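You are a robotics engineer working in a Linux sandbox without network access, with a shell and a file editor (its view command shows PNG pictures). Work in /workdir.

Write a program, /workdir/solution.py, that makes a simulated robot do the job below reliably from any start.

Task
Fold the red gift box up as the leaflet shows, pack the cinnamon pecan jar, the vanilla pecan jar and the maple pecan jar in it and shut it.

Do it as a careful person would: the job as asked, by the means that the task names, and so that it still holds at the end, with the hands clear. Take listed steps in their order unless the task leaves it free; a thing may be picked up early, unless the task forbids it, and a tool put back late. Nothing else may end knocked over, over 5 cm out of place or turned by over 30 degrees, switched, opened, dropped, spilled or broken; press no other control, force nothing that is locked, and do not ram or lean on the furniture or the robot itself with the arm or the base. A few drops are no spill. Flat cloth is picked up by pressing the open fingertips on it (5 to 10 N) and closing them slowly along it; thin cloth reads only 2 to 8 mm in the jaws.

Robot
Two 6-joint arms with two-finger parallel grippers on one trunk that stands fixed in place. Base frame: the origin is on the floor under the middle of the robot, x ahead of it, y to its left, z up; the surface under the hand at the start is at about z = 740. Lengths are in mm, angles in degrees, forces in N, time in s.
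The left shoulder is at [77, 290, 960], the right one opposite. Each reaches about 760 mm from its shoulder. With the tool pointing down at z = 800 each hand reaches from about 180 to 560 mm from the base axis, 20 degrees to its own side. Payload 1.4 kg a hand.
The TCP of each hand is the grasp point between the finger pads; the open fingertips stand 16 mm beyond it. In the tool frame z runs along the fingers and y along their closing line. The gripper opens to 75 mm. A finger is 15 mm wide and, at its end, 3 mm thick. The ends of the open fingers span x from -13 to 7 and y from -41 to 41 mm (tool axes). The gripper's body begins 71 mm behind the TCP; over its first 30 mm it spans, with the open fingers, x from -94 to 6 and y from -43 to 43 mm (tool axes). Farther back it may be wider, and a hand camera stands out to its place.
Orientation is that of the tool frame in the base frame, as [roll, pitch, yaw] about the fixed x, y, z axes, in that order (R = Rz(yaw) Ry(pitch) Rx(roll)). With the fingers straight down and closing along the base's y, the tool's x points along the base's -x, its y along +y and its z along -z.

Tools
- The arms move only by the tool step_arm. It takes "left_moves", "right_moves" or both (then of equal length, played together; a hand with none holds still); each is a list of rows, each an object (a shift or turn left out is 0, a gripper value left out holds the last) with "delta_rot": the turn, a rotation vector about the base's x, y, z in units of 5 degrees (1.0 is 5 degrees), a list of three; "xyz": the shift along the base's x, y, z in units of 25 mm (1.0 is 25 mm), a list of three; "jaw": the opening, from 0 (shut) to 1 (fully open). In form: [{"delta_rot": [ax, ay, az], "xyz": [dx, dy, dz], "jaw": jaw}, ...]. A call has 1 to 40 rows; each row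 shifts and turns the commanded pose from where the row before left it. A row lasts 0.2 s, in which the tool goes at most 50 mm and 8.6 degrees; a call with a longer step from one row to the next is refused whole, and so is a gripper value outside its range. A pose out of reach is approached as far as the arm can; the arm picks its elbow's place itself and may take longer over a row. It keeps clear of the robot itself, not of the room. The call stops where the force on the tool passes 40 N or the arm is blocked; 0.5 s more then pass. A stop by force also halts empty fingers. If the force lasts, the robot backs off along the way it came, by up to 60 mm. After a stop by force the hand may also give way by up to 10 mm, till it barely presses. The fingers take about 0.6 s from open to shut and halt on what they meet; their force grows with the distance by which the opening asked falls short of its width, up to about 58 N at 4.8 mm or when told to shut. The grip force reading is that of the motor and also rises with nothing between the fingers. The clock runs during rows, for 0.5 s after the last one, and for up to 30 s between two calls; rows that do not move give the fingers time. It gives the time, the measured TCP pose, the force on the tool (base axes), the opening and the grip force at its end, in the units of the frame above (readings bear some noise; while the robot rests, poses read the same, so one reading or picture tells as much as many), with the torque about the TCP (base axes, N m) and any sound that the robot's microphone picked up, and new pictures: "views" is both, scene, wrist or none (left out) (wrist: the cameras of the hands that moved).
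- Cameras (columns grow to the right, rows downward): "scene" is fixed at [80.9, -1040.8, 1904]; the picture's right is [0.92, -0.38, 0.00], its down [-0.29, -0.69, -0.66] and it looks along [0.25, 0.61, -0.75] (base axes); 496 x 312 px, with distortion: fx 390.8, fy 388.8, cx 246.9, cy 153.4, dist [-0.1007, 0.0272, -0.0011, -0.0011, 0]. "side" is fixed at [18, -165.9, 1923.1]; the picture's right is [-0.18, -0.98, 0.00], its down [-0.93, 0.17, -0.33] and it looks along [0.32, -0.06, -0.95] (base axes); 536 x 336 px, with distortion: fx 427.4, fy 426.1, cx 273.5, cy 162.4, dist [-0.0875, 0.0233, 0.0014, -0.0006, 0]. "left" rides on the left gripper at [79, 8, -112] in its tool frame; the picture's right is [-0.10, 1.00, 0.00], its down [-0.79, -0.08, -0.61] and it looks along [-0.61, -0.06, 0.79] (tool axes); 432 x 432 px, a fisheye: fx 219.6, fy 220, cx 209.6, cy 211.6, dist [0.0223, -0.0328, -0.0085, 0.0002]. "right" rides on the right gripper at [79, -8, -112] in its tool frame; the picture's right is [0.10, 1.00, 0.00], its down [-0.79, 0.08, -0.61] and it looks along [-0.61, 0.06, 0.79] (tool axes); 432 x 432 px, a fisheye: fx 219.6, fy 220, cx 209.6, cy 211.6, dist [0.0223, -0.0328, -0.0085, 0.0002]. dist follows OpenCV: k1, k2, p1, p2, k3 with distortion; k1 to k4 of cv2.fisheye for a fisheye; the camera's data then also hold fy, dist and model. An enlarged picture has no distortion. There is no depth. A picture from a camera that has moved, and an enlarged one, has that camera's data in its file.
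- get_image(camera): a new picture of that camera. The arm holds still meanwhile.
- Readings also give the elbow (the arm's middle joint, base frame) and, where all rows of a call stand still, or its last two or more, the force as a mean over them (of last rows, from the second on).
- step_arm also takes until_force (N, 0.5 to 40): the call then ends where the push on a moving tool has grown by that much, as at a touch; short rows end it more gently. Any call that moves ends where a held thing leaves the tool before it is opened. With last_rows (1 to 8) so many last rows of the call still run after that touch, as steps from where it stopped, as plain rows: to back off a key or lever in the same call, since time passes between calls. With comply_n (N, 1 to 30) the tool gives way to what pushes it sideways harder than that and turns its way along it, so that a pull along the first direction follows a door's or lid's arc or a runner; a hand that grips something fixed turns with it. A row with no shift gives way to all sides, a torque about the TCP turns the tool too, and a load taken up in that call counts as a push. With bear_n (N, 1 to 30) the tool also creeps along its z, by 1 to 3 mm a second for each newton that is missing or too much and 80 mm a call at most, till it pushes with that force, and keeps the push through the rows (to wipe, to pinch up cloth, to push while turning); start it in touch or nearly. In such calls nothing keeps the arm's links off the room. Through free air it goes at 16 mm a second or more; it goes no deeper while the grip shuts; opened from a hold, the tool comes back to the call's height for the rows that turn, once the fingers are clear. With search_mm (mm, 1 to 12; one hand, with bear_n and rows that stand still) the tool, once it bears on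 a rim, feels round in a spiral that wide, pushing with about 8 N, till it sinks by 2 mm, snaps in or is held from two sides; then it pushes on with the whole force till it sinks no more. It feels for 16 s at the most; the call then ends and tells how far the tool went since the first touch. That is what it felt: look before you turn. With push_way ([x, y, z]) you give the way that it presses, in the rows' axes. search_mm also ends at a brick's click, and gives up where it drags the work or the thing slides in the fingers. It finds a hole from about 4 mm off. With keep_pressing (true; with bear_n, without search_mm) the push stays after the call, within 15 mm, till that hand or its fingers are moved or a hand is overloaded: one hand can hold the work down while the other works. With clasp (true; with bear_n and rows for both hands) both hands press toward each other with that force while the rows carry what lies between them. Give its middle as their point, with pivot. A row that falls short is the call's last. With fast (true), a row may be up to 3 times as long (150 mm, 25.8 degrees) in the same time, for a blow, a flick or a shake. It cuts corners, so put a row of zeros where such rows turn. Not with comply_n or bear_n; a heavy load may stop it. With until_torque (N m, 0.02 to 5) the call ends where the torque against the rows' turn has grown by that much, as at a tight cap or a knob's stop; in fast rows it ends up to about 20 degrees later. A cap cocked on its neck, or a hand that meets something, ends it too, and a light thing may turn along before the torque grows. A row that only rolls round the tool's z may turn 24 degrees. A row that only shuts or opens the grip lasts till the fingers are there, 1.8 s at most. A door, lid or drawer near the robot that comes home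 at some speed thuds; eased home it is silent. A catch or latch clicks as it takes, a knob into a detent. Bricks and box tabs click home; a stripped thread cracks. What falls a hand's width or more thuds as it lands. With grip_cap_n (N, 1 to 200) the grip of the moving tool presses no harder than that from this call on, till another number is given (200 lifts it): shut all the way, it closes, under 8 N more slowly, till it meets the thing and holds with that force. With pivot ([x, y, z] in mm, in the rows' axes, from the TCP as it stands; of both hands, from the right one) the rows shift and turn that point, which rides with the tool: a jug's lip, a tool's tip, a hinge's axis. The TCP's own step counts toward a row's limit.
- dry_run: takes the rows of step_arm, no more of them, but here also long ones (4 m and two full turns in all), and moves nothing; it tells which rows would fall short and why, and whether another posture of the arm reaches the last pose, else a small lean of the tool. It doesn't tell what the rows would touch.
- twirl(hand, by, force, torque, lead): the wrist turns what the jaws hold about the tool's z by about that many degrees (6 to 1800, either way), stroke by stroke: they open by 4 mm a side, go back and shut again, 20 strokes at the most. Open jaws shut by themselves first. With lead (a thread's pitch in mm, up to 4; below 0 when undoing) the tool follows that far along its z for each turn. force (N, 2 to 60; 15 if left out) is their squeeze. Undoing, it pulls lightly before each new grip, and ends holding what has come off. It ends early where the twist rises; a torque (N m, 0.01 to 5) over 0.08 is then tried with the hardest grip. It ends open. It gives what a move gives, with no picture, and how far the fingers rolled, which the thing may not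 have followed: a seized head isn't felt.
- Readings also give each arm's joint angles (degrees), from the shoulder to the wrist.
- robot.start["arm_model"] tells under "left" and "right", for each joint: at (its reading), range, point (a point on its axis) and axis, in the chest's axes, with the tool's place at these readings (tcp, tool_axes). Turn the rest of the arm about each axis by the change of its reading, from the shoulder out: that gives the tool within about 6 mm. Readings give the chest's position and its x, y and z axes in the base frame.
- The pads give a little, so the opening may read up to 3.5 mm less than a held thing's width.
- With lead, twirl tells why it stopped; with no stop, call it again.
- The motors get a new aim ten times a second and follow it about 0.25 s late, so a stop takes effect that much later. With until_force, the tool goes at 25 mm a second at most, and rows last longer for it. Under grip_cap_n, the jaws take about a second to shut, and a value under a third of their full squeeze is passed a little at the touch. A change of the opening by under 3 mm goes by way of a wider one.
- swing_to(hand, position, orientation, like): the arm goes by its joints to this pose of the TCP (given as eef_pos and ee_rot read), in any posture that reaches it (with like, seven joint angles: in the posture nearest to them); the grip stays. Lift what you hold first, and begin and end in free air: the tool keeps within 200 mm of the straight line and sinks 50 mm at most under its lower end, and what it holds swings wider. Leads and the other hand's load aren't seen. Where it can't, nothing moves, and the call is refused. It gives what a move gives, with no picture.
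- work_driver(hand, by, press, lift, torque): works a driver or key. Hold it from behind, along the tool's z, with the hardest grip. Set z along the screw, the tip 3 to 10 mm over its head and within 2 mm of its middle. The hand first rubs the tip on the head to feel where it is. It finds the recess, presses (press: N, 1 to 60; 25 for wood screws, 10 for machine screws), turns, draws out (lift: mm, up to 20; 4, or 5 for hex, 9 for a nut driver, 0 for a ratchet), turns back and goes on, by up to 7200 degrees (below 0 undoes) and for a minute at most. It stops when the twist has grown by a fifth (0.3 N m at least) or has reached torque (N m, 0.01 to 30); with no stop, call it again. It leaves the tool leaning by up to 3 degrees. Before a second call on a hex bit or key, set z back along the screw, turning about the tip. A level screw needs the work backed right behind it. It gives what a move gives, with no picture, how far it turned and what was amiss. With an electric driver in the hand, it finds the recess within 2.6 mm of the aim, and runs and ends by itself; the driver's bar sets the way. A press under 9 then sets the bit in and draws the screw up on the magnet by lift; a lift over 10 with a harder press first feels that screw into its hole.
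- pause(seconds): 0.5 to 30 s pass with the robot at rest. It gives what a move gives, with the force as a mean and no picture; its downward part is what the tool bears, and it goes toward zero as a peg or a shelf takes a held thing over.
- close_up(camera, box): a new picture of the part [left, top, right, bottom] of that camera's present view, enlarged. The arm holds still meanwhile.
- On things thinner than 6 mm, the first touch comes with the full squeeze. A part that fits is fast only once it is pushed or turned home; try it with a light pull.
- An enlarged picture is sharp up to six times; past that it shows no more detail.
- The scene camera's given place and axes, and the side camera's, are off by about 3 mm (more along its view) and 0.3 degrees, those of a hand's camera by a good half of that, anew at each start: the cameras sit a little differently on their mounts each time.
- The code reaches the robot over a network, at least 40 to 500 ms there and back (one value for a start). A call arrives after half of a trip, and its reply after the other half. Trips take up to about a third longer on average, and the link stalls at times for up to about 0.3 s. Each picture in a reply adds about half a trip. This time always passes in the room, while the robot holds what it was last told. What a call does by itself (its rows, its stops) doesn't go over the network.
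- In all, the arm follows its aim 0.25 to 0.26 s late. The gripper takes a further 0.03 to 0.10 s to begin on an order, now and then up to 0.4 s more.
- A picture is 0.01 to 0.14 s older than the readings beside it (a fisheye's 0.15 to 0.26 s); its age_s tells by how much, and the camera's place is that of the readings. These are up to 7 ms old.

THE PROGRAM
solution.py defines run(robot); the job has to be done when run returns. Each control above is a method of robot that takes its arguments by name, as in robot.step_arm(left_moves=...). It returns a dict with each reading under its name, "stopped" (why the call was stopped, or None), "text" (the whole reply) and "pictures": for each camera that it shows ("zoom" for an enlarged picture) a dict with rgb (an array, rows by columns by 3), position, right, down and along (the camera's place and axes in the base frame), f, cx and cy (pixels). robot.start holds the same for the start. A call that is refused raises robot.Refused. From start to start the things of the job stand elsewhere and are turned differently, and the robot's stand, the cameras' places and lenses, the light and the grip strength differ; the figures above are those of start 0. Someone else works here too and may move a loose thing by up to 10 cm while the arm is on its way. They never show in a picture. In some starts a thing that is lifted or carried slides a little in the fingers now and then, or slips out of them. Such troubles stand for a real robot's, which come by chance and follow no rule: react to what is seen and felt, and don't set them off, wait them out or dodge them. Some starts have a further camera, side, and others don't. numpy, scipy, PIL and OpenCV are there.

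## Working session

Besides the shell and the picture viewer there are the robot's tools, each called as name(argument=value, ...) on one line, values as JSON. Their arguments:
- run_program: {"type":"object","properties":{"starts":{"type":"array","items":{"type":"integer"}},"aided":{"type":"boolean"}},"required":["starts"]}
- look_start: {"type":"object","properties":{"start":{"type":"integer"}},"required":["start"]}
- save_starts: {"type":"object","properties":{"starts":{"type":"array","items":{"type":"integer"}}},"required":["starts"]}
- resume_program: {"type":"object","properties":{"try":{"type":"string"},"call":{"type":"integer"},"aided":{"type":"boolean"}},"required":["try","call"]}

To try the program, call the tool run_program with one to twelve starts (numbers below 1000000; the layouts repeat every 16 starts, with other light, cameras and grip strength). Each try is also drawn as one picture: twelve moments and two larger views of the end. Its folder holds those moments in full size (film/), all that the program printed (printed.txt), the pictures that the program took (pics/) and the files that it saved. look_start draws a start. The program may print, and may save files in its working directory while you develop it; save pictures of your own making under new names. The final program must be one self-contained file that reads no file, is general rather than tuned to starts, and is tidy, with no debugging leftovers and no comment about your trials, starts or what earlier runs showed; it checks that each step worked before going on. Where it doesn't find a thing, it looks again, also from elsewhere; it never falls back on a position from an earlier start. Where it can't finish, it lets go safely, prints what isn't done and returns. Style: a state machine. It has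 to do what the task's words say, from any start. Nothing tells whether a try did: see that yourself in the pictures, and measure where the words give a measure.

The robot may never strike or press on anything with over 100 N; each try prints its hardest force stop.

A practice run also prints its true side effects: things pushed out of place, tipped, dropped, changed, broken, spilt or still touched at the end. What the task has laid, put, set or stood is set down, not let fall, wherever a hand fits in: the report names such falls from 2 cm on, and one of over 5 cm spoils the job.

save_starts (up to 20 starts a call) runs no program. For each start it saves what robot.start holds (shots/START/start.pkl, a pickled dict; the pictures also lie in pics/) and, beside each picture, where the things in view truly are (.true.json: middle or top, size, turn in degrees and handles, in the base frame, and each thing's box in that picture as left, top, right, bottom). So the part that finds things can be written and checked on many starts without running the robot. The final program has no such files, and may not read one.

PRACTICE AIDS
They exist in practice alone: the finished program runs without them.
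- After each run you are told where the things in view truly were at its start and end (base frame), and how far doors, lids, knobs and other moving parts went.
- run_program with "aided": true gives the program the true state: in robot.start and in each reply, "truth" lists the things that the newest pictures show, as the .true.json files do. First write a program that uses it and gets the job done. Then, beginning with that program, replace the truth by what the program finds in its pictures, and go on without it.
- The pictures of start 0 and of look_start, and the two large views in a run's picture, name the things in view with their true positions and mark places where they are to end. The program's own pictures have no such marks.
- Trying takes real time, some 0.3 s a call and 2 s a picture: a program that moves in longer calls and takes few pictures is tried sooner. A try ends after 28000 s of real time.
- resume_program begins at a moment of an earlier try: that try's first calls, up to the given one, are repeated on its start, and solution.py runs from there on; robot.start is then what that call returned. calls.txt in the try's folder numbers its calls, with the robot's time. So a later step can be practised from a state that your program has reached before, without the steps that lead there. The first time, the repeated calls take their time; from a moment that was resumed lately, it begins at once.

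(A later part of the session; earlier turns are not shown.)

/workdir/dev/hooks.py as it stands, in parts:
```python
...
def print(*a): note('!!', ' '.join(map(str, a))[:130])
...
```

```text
truly, parts that move: red gift box right front ear turns from 90 (shut) to 0 (open) degrees: -0 at the start, -72.5 to 158.3 on the way, 89.5 at the end; red gift box right outer wall turns from 90 (shut) to 0 (open) degrees: -0 at the start, -0.2 to 90.4 on the way, 89.7 at the end; red gift box right wall top turns from 90 (shut) to 0 (open) degrees: 0 at the start, -2.9 to 80.3 on the way, 75.9 at the end; red gift box right inner wall turns from 90 (shut) to 0 (open) degrees: 0 at the start, 0 to 122.6 on the way, 103.3 at the end; red gift box front wall turns from 90 (shut) to 0 (open) degrees: 0 at the start, 0 to 159.5 on the way, 86.7 at the end; red gift box right back ear turns from 90 (shut) to 0 (open) degrees: 0 at the start, 0 to 172 on the way, 89.5 at the end; red gift box back wall turns from 90 (shut) to 0 (open) degrees: -0 at the start, -0.5 to 90.8 on the way, 85 at the end; red gift box right lid wing turns from 90 (shut) to 0 (open) degrees: 0 at the start, 0 to 172 on the way, 91.2 at the end
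Done: the box is folded, packed and shut.

start 139: the program ran to its end; ended at 753 s after 498 calls; force stops 0; side effects: none; picture: runs/088_start139/film.png
truly, at the start (base frame, mm): red gift box middle [400.0, 8.0, 741.0], turned -67.0 degrees; cinnamon pecan jar middle [576.0, 396.0, 761.0], turned 140.0 degrees; red gift box inside top [403.0, 10.0, 743.0], turned -67.0 degrees; vanilla pecan jar middle [411.0, 260.0, 761.0], turned 46.0 degrees; maple pecan jar middle [315.0, -401.0, 761.0], turned 3.0 degrees; red gift box front wall middle [318.0, -26.0, 741.0], turned to 0.0 degrees (shut 90.0, open 0.0); red gift box right front ear middle [368.0, -141.0, 741.0], turned to -0.0 degrees (shut 90.0, open 0.0); red gift box left wall top middle [333.0, 166.0, 741.0], turned to 0.0 degrees (shut 90.0, open 0.0); red gift box left inner wall middle [319.0, 199.0, 741.0], turned to 0.0 degrees (shut 90.0, open 0.0); red gift box left outer wall middle [347.0, 133.0, 741.0], turned to -0.0 degrees (shut 90.0, open 0.0); red gift box left front ear middle [270.0, 89.0, 741.0], turned to -0.0 degrees (shut 90.0, open 0.0); red gift box right outer wall middle [453.0, -117.0, 741.0], turned to -0.0 degrees (shut 90.0, open 0.0); large flame ring middle [305.0, 280.0, 749.0], turned -81.0 degrees; red gift box right wall top middle [467.0, -150.0, 741.0], turned to 0.0 degrees (shut 90.0, open 0.0); red gift box left back ear middle [432.0, 158.0, 741.0], turned to 0.0 degrees (shut 90.0, open 0.0); red gift box right inner wall middle [481.0, -182.0, 741.0], turned to 0.0 degrees (shut 90.0, open 0.0)
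truly, at the end (base frame, mm): red gift box middle [406.0, 27.0, 741.0], turned -93.0 degrees; cinnamon pecan jar middle [401.0, -28.0, 764.0], turned 58.0 degrees; red gift box inside top [410.0, 27.0, 743.0], turned -93.0 degrees; vanilla pecan jar middle [405.0, 21.0, 764.0], turned -23.0 degrees; maple pecan jar middle [408.0, 84.0, 764.0], turned 61.0 degrees; red gift box right wall top middle [402.0, -73.0, 807.0], turned to 79.2 degrees (shut 90.0, open 0.0); red gift box left wall top middle [411.0, 127.0, 807.0], turned to 78.8 degrees (shut 90.0, open 0.0); red gift box right lid wing middle [409.0, -64.0, 780.0], turned to 92.4 degrees (shut 90.0, open 0.0); red gift box right outer wall middle [401.0, -76.0, 774.0], turned to 89.6 degrees (shut 90.0, open 0.0); red gift box right inner wall middle [402.0, -69.0, 776.0], turned to 100.0 degrees (shut 90.0, open 0.0); red gift box left lid wing middle [418.0, 118.0, 780.0], turned to 91.8 degrees (shut 90.0, open 0.0); red gift box right back ear middle [435.0, -75.0, 774.0], turned to 89.5 degrees (shut 90.0, open 0.0); red gift box right front ear middle [368.0, -72.0, 774.0], turned to 89.5 degrees (shut 90.0, open 0.0); red gift box left outer wall middle [411.0, 130.0, 774.0], turned to 89.6 degrees (shut 90.0, open 0.0); red gift box left inner wall middle [411.0, 123.0, 776.0], turned to 100.5 degrees (shut 90.0, open 0.0); red gift box left front ear middle [378.0, 129.0, 774.0], turned to 89.5 degrees (shut 90.0, open 0.0)
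truly, parts that move: red gift box front wall turns from 90 (shut) to 0 (open) degrees: 0 at the start, 0 to 161.6 on the way, 86.7 at the end; red gift box right front ear turns from 90 (shut) to 0 (open) degrees: -0 at the start, -78.6 to 156.1 on the way, 89.5 at the end; red gift box left wall top turns from 90 (shut) to 0 (open) degrees: 0 at the start, -2.5 to 81.5 on the way, 78.8 at the end; red gift box left inner wall turns from 90 (shut) to 0 (open) degrees: 0 at the start, -0.1 to 124.9 on the way, 100.5 at the end; red gift box left outer wall turns from 90 (shut) to 0 (open) degrees: -0 at the start, -0.2 to 90.5 on the way, 89.6 at the end; red gift box left front ear turns from 90 (shut) to 0 (open) degrees: -0 at the start, -78.6 to 160.1 on the way, 89.5 at the end; red gift box right outer wall turns from 90 (shut) to 0 (open) degrees: -0 at the start, -0.2 to 90.4 on the way, 89.6 at the end; red gift box right wall top turns from 90 (shut) to 0 (open) degrees: 0 at the start, -1.5 to 84.3 on the way, 79.2 at the end
putting the jars out of the way: the vanilla jar stands elsewhere
Done: the box is folded, packed and shut.
```

```bash
cd /workdir && cp solution.py tmp/solution_088.py && ls runs/088_start128 runs/088_start128/film && python3 -c "
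from PIL import Image
import glob
for f in sorted(glob.glob('runs/088_start128/film/*'))[-3:]+['runs/088_start128/film.png']: print(f, Image.open(f).size)"; ls runs/088_start128/pics | tail -4; cat dev/mont.py
```

```text
runs/088_start128:
calls.txt
film
film.png
pics
printed.txt
solution.py

runs/088_start128/film:
00_0s.png
01_31s.png
02_55s.png
03_95s.png
04_122s.png
05_175s.png
06_218s.png
07_306s.png
08_383s.png
09_529s.png
10_619s.png
11_694s.png
runs/088_start128/film/09_529s.png (640, 400)
runs/088_start128/film/10_619s.png (640, 400)
runs/088_start128/film/11_694s.png (640, 400)
runs/088_start128/film.png (1280, 1000)
554_left.json
554_left.png
555_right.json
555_right.png
import sys,glob,cv2,numpy as np
# usage: mont.py cols scale files...
cols=int(sys.argv[1]); sc=float(sys.argv[2]); fs=sys.argv[3:]
ims=[cv2.imread(f) for f in fs]
H=max(i.shape[0] for i in ims);W=max(i.shape[1] for i in ims)
out=np.zeros((H*((len(ims)+cols-1)//cols),W*cols,3),np.uint8)
for k,(i,f) in enumerate(zip(ims,fs)):
    cv2.putText(i,f.split('/')[-1][:-4],(3,16),0,0.55,(0,255,255),2)
    out[H*(k//cols):H*(k//cols)+i.shape[0],W*(k%cols):W*(k%cols)+i.shape[1]]=i
cv2.imwrite('/workdir/tmp/a.png',cv2.resize(out,None,fx=sc,fy=sc,interpolation=cv2.INTER_AREA if sc<1 else cv2.INTER_CUBIC))
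```

View /workdir/runs/088_start133/film.png

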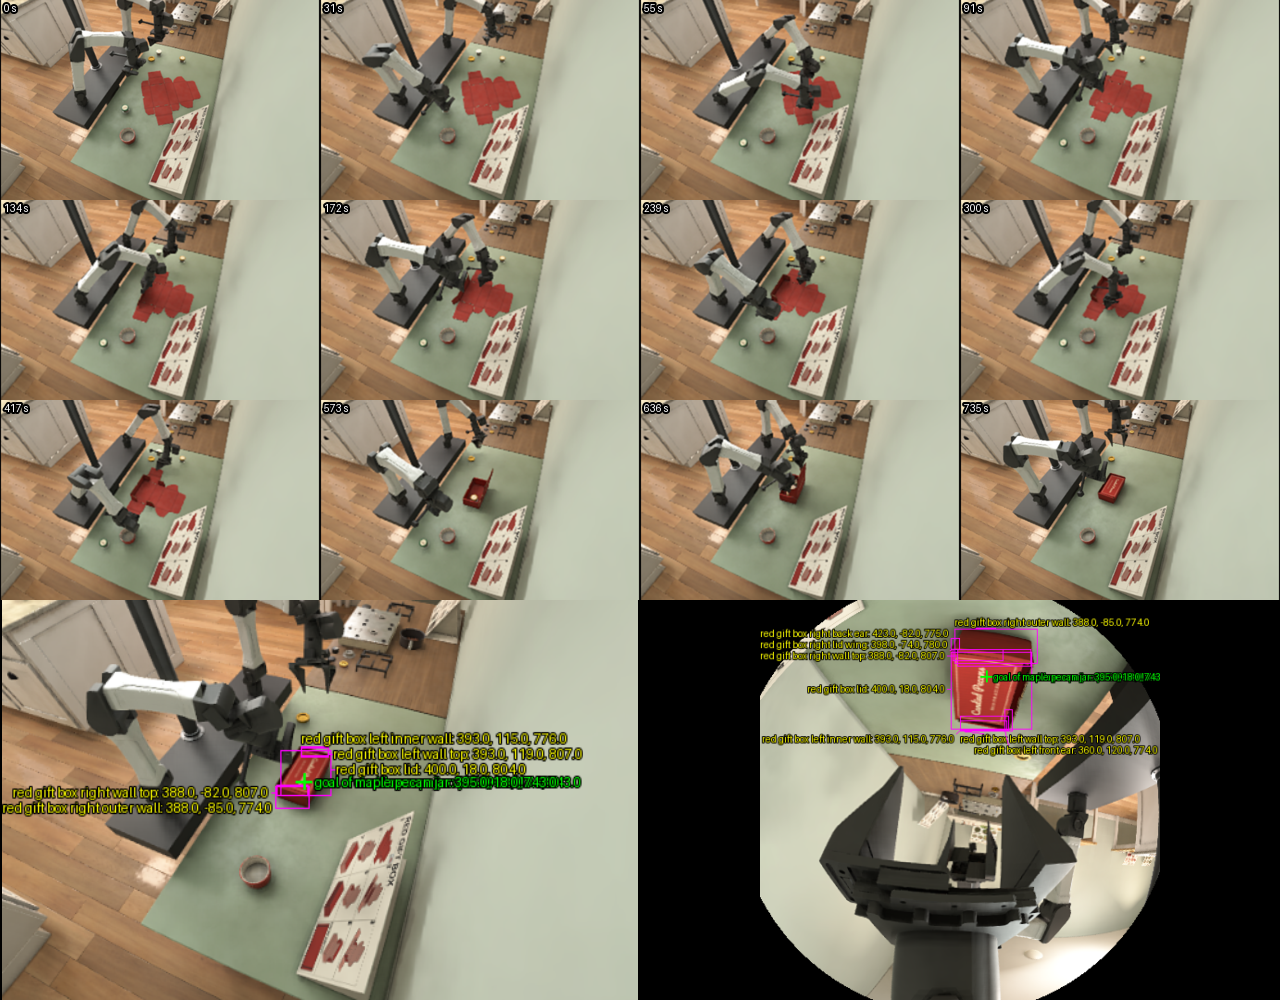

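```bash
cd /workdir && cat > dev/ends.py <<'E'
import sys,glob,cv2,numpy as np
# ends.py NNN : last left+right picture crops of each start
tiles=[]
for d in sorted(glob.glob(f'/workdir/runs/{sys.argv[1]}_start*')):
    row=[]
    for h in ('left','right'):
        f=sorted(glob.glob(f'{d}/pics/*_{h}.png'),key=lambda f:int(f.split('/')[-1].split('_')[0]))[-1]
        im=cv2.imread(f); b,g,r=cv2.split(im.astype('f4'))
        m=((r-2*g+b)/(r+g+b+30)>0.17).astype('u1'); m[200:]=0
        n,l,st,c=cv2.connectedComponentsWithStats(m); k=1+st[1:,4].argmax()
        x=st[k,0]+st[k,2]/2;y=st[k,1]+st[k,3]/2
        row.append(cv2.resize(cv2.getRectSubPix(im,(130,140),(x,y)),None,fx=2,fy=2,interpolation=cv2.INTER_CUBIC))
    t=np.hstack(row); cv2.putText(t,d.split('start')[-1],(3,16),0,0.6,(0,255,255),2); tiles.append(t)
while len(tiles)%3: tiles.append(0*tiles[0])
cv2.imwrite('/workdir/tmp/ends.png',np.vstack([np.hstack(tiles[i:i+3]) for i in range(0,len(tiles),3)]))
E
python3 dev/ends.py 088; ls runs/088_start133/pics/*.png | tail -28 | tr '\n' ' '; python3 dev/mont.py 6 0.6 $(ls runs/088_start133/pics/*.png | tail -26 | head -12)
```

```text
runs/088_start133/pics/441_left.png runs/088_start133/pics/448_left.png runs/088_start133/pics/449_right.png runs/088_start133/pics/455_left.png runs/088_start133/pics/458_left.png runs/088_start133/pics/468_left.png runs/088_start133/pics/476_left.png runs/088_start133/pics/477_right.png runs/088_start133/pics/485_right.png runs/088_start133/pics/489_right.png runs/088_start133/pics/499_right.png runs/088_start133/pics/508_left.png runs/088_start133/pics/509_right.png runs/088_start133/pics/511_left.png runs/088_start133/pics/512_right.png runs/088_start133/pics/523_left.png runs/088_start133/pics/524_right.png runs/088_start133/pics/526_left.png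 runs/088_start133/pics/527_right.png runs/088_start133/pics/536_left.png runs/088_start133/pics/537_right.png runs/088_start133/pics/540_right.png runs/088_start133/pics/546_left.png runs/088_start133/pics/558_left.png runs/088_start133/pics/559_right.png runs/088_start133/pics/562_left.png runs/088_start133/pics/590_left.png runs/088_start133/pics/591_right.png 
```

View /workdir/tmp/ends.png

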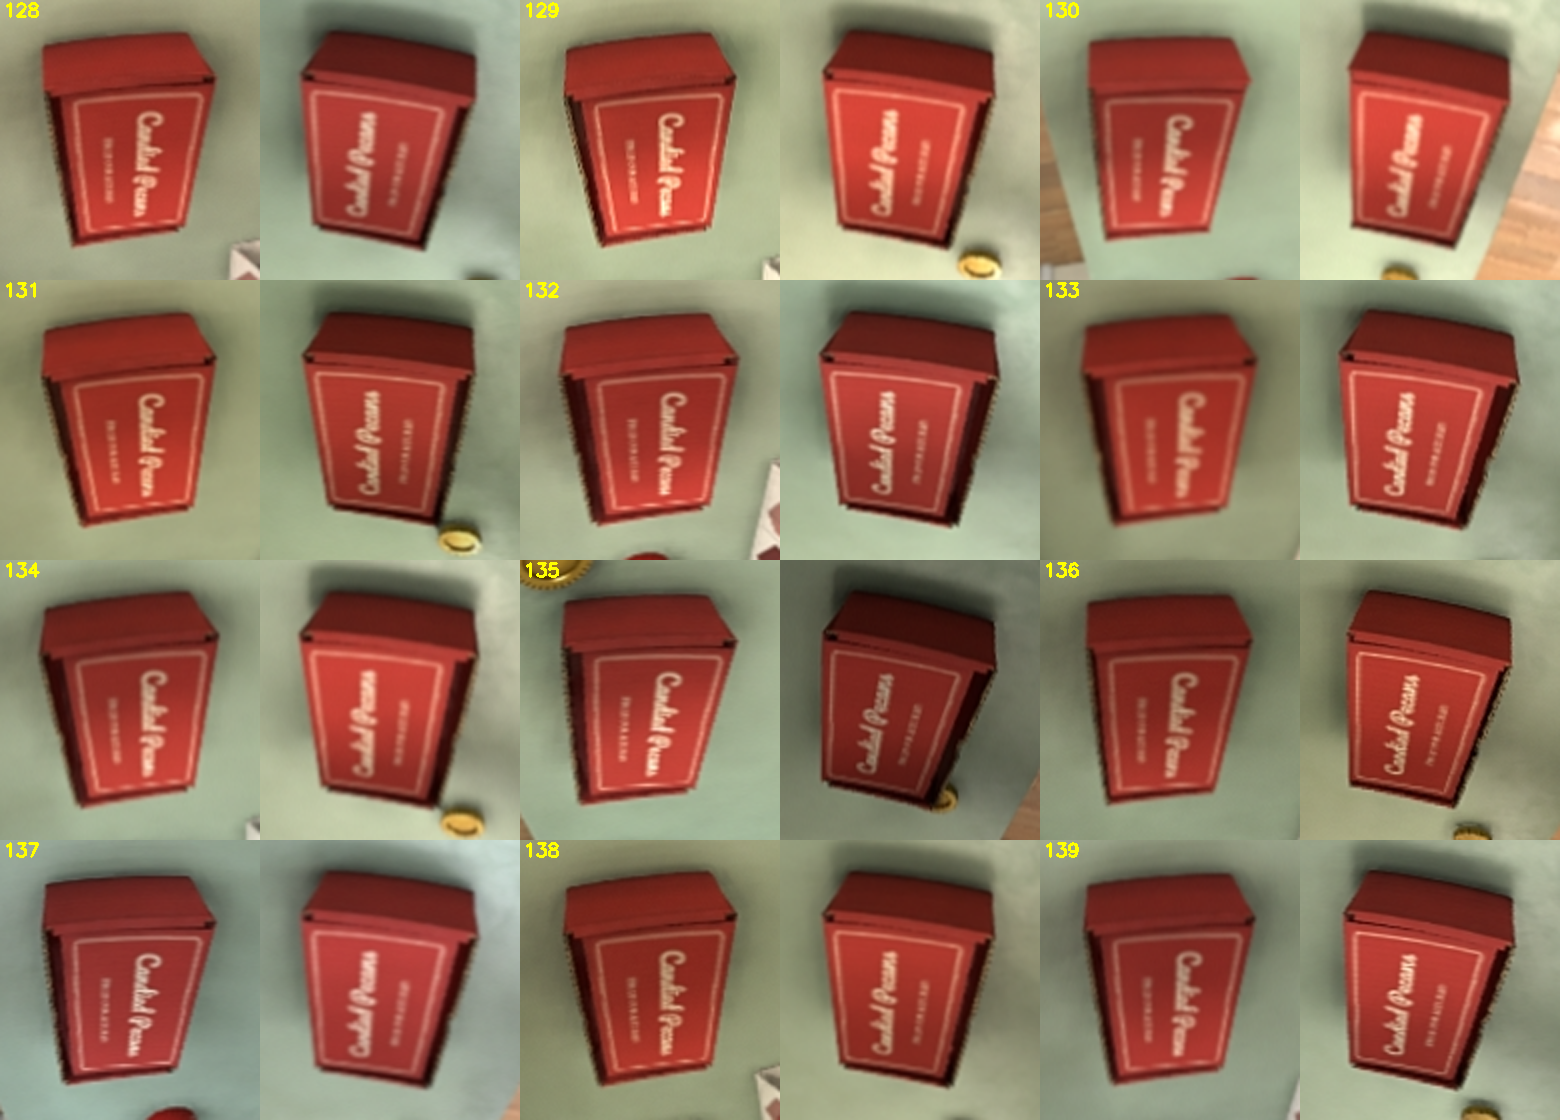

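View /workdir/tmp/a.png

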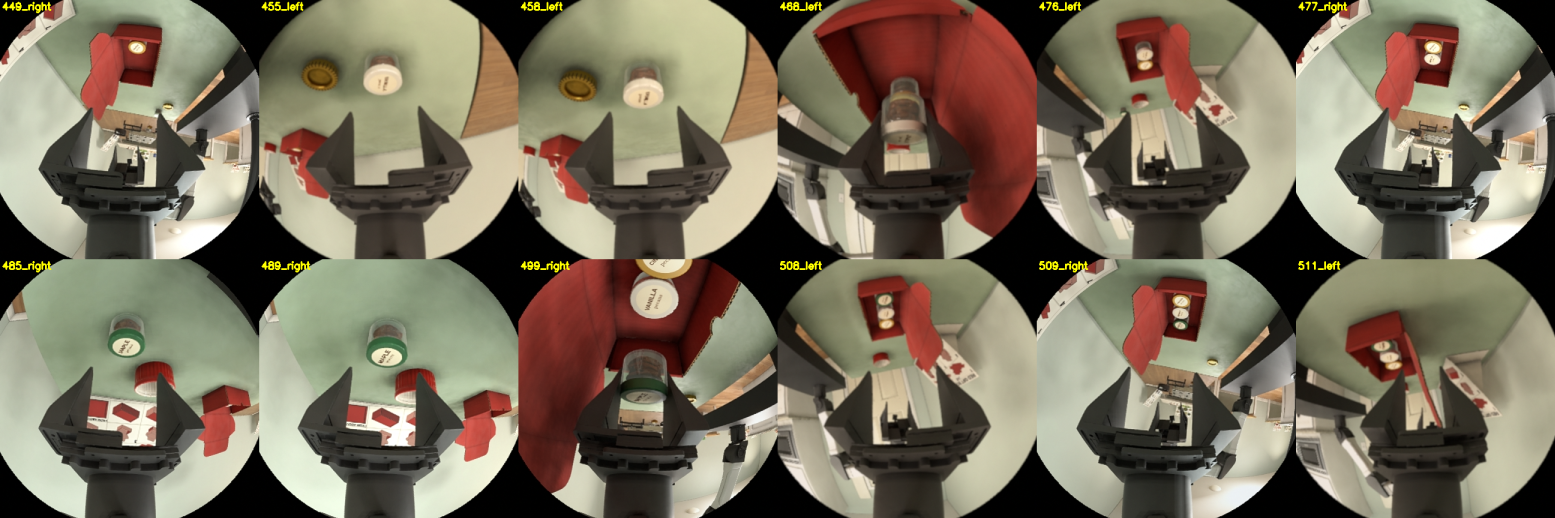

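```bash
cd /workdir && sed -n 150,361p src/f_fold.py
```

```text
    rig.go(shut, step=6, grip_cap_n=200)
    rig.go(lift)
    check_grip(list(ready), 'panel')


def bend_up(rig, hinge, top=106):
    """Bends a clamped panel to that angle, follows it back and lets go."""
    rest = rest_angle(top) + 4
    rig.go({hinge.hand: [hinge.held(angle) for angle in arc(55, top)]})
    tell([hinge.hand], 'bent')  #dev
    rig.go({hinge.hand: [hinge.held(angle) for angle in arc(top, rest)]
            + [hinge.held(rest, 30)] * 3 + [hinge.held(rest, 30, hinge.bite + 15)]})
    rig.watch({hinge.name: rest - 5})


def push_over(rig, hinges, top, last_force=0):
    """Presses standing panels over with the tips of the shut fingers, and lets them come back."""
    def touch(hinge, angle, load, gap=0):
        radius, normal = hinge.length - 11, hinge.along(angle + 90)
        force = crease_moment(hinge.width, angle) / radius + np.interp(angle, (125, 150), (0, last_force))
        offset = radius * hinge.along(angle) - 4.5 * normal - 3 * UP + gap * hinge.outward
        return hinge.goal(offset, 70, push=load * force * normal)

    rig.approach({hinge.hand: touch(hinge, hinge.angle, 0, 17) for hinge in hinges}, 85)
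    rig.go({hinge.hand: [touch(hinge, angle, min(load, 1))
                         for angle, load in np.linspace((hinge.angle, 0), (top, 1.9), 26)] for hinge in hinges})
    tell(rig, 'over')  #dev
    rig.go({hinge.hand: [touch(hinge, angle, load, 10 * (1 - load) ** 3)
                         for angle, load in np.linspace((top, 0.8), (rest_angle(top), 0), 8)] for hinge in hinges})
    rig.shift([hinge.hand for hinge in hinges], 35 * UP)


def twist_front_ears(rig, place):
    """Takes both front ears, carries the blank by them to the place and bends them far in, one by one."""
    box = rig.box

    def grip(hand, angle, jaw=0, at=place, tilt=0, lift=0):
        cos, sin = cos_sin(angle)
        point = vec(-56.5, 100, HALF_CARD + lift) + ry(box['front'] - 90) @ vec(36 * sin, 36 * cos, 38)
        return goal(at, hand, point, -tilt * cos, 90 - box['front'] + tilt * sin, min(90 - angle, 60), jaw)

    start = {hand: box['front_ear' + hand.tag] for hand in rig.hands}
    rig.approach({hand: grip(hand, start[hand], 60, box, lift=45) for hand in rig.hands}, 85)
    rig.shift(rig.hands, -45 * UP, step=20)
    rig.go({hand: [grip(hand, angle, jaw, box)
                   for angle, jaw in np.linspace((start[hand], 50), (max(start[hand], 30), 0), 6)]
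            for hand in rig.hands}, grip_cap_n=200)
    check_grip(rig.hands, 'front ears')
    rig.go({hand: [grip(hand, angle, 0, box) for angle in arc(max(start[hand], 30), 72)]
            + [grip(hand, 72)] for hand in rig.hands})
    rig.box = box.moved(place.pose).folded({'front_ear' + hand.tag: max(start[hand], 35) for hand in rig.hands})
    rig.shift(rig.hands, jaw=8)
    rig.go({hand: [grip(hand, 72, jaw, tilt=17) for jaw in (8, 8, 0)] for hand in rig.hands})
    check_grip(rig.hands, 'front ears')
    for hand in rig.hands:
        rig.box = rig.box.folded({'front_ear' + hand.tag: 62})
        rig.go({hand: [grip(hand, angle, tilt=17) for angle in arc(72, 163)]})
        rig.go({hand: [grip(hand, angle, tilt=17) for angle in arc(163, 85)]})
    rig.shift(rig.hands, jaw=40)


def side_point(outer, curl, reach, proud=0):
    """The point of a side's inner wall at that reach from its crease, standing proud of its outer face."""
    def ray(angle):
        return vec(0, *cos_sin(angle))

    return (vec(0, 103.2, HALF_CARD) + 65 * ray(outer) + 6.9 * ray(outer + curl / 2)
            + reach * ray(outer + curl) + proud * ray(outer + curl - 90))


def bend_sides(rig, hinges):
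    """Stands the clamped sides upright, follows them back and lets go."""
    def held(hinge, outer, curl, jaw=0, withdrawn=0):
        point = side_point(outer, curl, hinge.length - hinge.bite + withdrawn)
        return goal(hinge.box, hinge.hand, point, 90 - outer - curl, jaw=jaw)

    rig.go({hinge.hand: [held(hinge, outer, max(55 - outer, 4)) for outer in range(0, 90, 8)] for hinge in hinges})
    tell(rig, 'sides up')  #dev
    rig.go({hinge.hand: [held(hinge, outer, 8) for outer in range(80, 45, -8)]
            + [held(hinge, 48, 8, 30)] * 3 + [held(hinge, 48, 8, 30, 35)] for hinge in hinges})


def carry(rig, hands, place):
    """Takes the box, which the hands hold, to the place."""
    box = rig.box
    rig.go({hand: [hand.goal._replace(position=place.world(box.local(hand.goal.position)),
                                      axes=place.axes @ box.axes.T @ hand.goal.axes)] for hand in hands}, 15, 4)
    rig.box = box.moved(place.pose)


def raise_back_wall(rig, place):
    """Stands the back wall up by its ears; ends at the place with the right hand holding the right ears."""
    left, right = rig.hands

    def ear(hand, wall, lean, jaw=0, withdrawn=0):
        point = vec(56.5, 100, 0) + ry(-wall) @ vec(40, 0, 28) + withdrawn * ry(-lean) @ UP
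        return goal(rig.box, hand, point, back=lean, jaw=jaw)

    start = rig.box['back']
    rig.approach({right: ear(right, start, start + 15, 30, 40), left: ear(left, 55, 18, 30, 50)}, 125)
    rig.go({right: [ear(right, start, start, 30)]})
    rig.shift([right], jaw=0, grip_cap_n=200)
    check_grip([right], 'right back ear')
    rig.go({right: [ear(right, angle, angle) for angle in arc(start, 57)]})
    rig.go({left: [ear(left, 55, 18, 30)]})
    rig.shift([left], jaw=0, grip_cap_n=200)
    check_grip([left], 'left back ear')
    carry(rig, rig.hands, place)
    rig.go({right: [ear(right, 57, 57, 30)] * 3
            + [ear(right, 57, 45, 30, 70), goal(rig.box, right, (-20, 110, 140), 0, 30)]})
    rig.go({left: [ear(left, angle, angle - 37) for angle in arc(55, 89)]})

    rig.go({right: [goal(rig.box, right, (-10, 110, 120), 0, 20, jaw=75)]})
    rig.box = rig.box.folded({'back': 89, **both(back_ear=90)})
    rig.glance(rig.hands, {})
    rig.travel({right: goal(rig.box, right, (1, 100, 22), 0, 30, jaw=24)}, 85)
    rig.settle([right])
    rig.shift([right], jaw=0, grip_cap_n=10)
    rig.shift([right], -8 * UP, push=-12 * UP, step=2)
    rig.shift([right], push=-4 * UP, grip_cap_n=200)
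    check_grip([right], 'right ears')
    rig.shift([left], jaw=25)
    rig.shift([left], vec(-50, 0, 70))


def roll_side(rig, hand):
    """Stands a side up, rolls its inner wall over the ears and presses it home; tells whether the tabs clicked."""
    box, clicks = rig.box, rig.clicks
    outer, curl = box['outer' + hand.tag], box['top' + hand.tag] + box['inner' + hand.tag]

    def touch(outer, curl, gap=0):
        lean = min(np.clip(105 - outer - curl, 30, 50), np.interp(curl, (82, 162), (50, 0)))
        reach = np.interp(curl, (100, 140, 180), (45, 52, 44))
        point = side_point(outer, curl, reach, 1.5 + 3 * (outer + curl < 150)) + vec(20, gap, 0)
        if curl > 85:
            jaw = np.clip((104.2 - point[1]) / cos_sin(lean)[0], 9.5, 75)
        else:
            jaw = np.interp(outer + curl, (70, 140), (0, 60))
        return goal(box, hand, point, lean, 43, 0, jaw, (0, -jaw / 2, 16), -1.5 * (90 < curl < 150) * UP)

    def prop(outer, gap=0):
        point = vec(20, 104.7 + gap, 0) + 50 * vec(0, *cos_sin(outer))
        return goal(box, hand, point, np.interp(outer, (50, 90), (50, 30)), 43, 0, 60, (0, 30, 16))

    def press(force):
        return goal(box, hand, (-36, 100, 72), 0, 46, 0, 9.5, PALM_EDGE, -0.7 * force * UP)

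    def press_home():
        for force in range(8, 33, 8):
            rig.go({hand: [press(force)]}, step=2)
            tell([hand], 'press %d clicks %d' % (force, rig.clicks - clicks))  #dev
            if rig.clicks >= clicks + 2 or hand.force[2] > 28:
                break
        rig.go({hand: [press(0)]})

    if curl > 85:
        ready, rising = prop(outer, gap=28), [prop(angle) for angle in arc(outer, 90)]
    else:
        curls = np.interp(range(7), (0, 3, 6), (curl, min(curl + 15, max(curl, 70)), max(curl, 70)))
        ready, rising = touch(outer, curl, gap=32), [touch(*angles) for angles in zip(np.linspace(outer, 90, 7), curls)]
    rig.travel({hand: ready}, 135)
    rig.settle([hand])
    rig.go({hand: rising + [touch(90, max(curl, 90))]}, grip_cap_n=200)
    probe(hand, 'stood')  #dev
    for start in [max(curl, 90)] + [140] * 7:
        if np.linalg.norm(hand.pose()[0] - hand.goal.position) > 25:
            raise Trouble('the fingers are caught on the side wall')
        rig.go({hand: [touch(90, angle) for angle in arc(start, 180, step=7)]})
        probe(hand, 'rolled')  #dev
        if hand.opening < (24 if start == 140 else 14):
            with contextlib.suppress(Trouble):
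                press_home()
        if rig.clicks >= clicks + 2:
            return True
        rig.shift([rig.other(hand)], grip_cap_n=12)
    rig.go({hand: [touch(90, angle) for angle in arc(180, 100)] + [prop(85), prop(50), prop(45, gap=28)]})
    return False


def with_locked_side(box, hand):
    folds = {'outer': 90, 'top': 85, 'inner': 94, 'front_ear': 89.5, 'back_ear': 89.5}
    return box.folded({name + hand.tag: angle for name, angle in folds.items()})


def stays_locked(rig, hand):
    """Whether a side that the hand has let go stands locked; if not, notes how far it has sprung back."""
    rig.go({hand: [goal(rig.box, hand, (-30, 175, 180), 10, 20, -40, 75)]})
    views, locked = [rig.view(hand)], with_locked_side(rig.box, hand)
    sprung = [rig.box.folded({'outer' + hand.tag: outer, 'top' + hand.tag: 25, 'inner' + hand.tag: inner})
              for outer in range(25, 66, 5) for inner in range(20, 91, 10)]
    rig.box = max([locked, *sprung], key=lambda box: overlap(views, box))
    note('stays', rig.box['outer' + hand.tag], rig.box['inner' + hand.tag], G.spy.angles().get('outer' + hand.tag), G.spy.angles().get('inner' + hand.tag), overlap(views, locked), max(overlap(views, box) for box in sprung)); shot('stays', views[0], rig.box)  #dev
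    return rig.box is locked


def wall_grip(box, hand, jaw, withdrawn=0):
    """The fingers astride a side wall near its front end."""
    return goal(box, hand, (-22 - withdrawn / 3, 100, 54 + withdrawn), 0, 47, 0, jaw)


def take_walls(rig, hands):
    rig.go({hand: [goal(rig.box, hand, (-80, 190, 160), 10, 20, -40, 36)] for hand in hands})
    rig.approach({hand: wall_grip(rig.box, hand, 36, 30) for hand in hands}, 100)
    rig.go({hand: [wall_grip(rig.box, hand, 36), wall_grip(rig.box, hand, 6)] for hand in hands}, grip_cap_n=200)


def leave_walls(rig, hands):
    rig.shift(hands, jaw=26, push=ZERO, grip_cap_n=200)
    rig.shift(hands, vec(-30, 0, 80))
    rig.go({hand: [goal(rig.box, hand, (-70, 170, 170), 10, 20, -40, 36)] for hand in hands})
```

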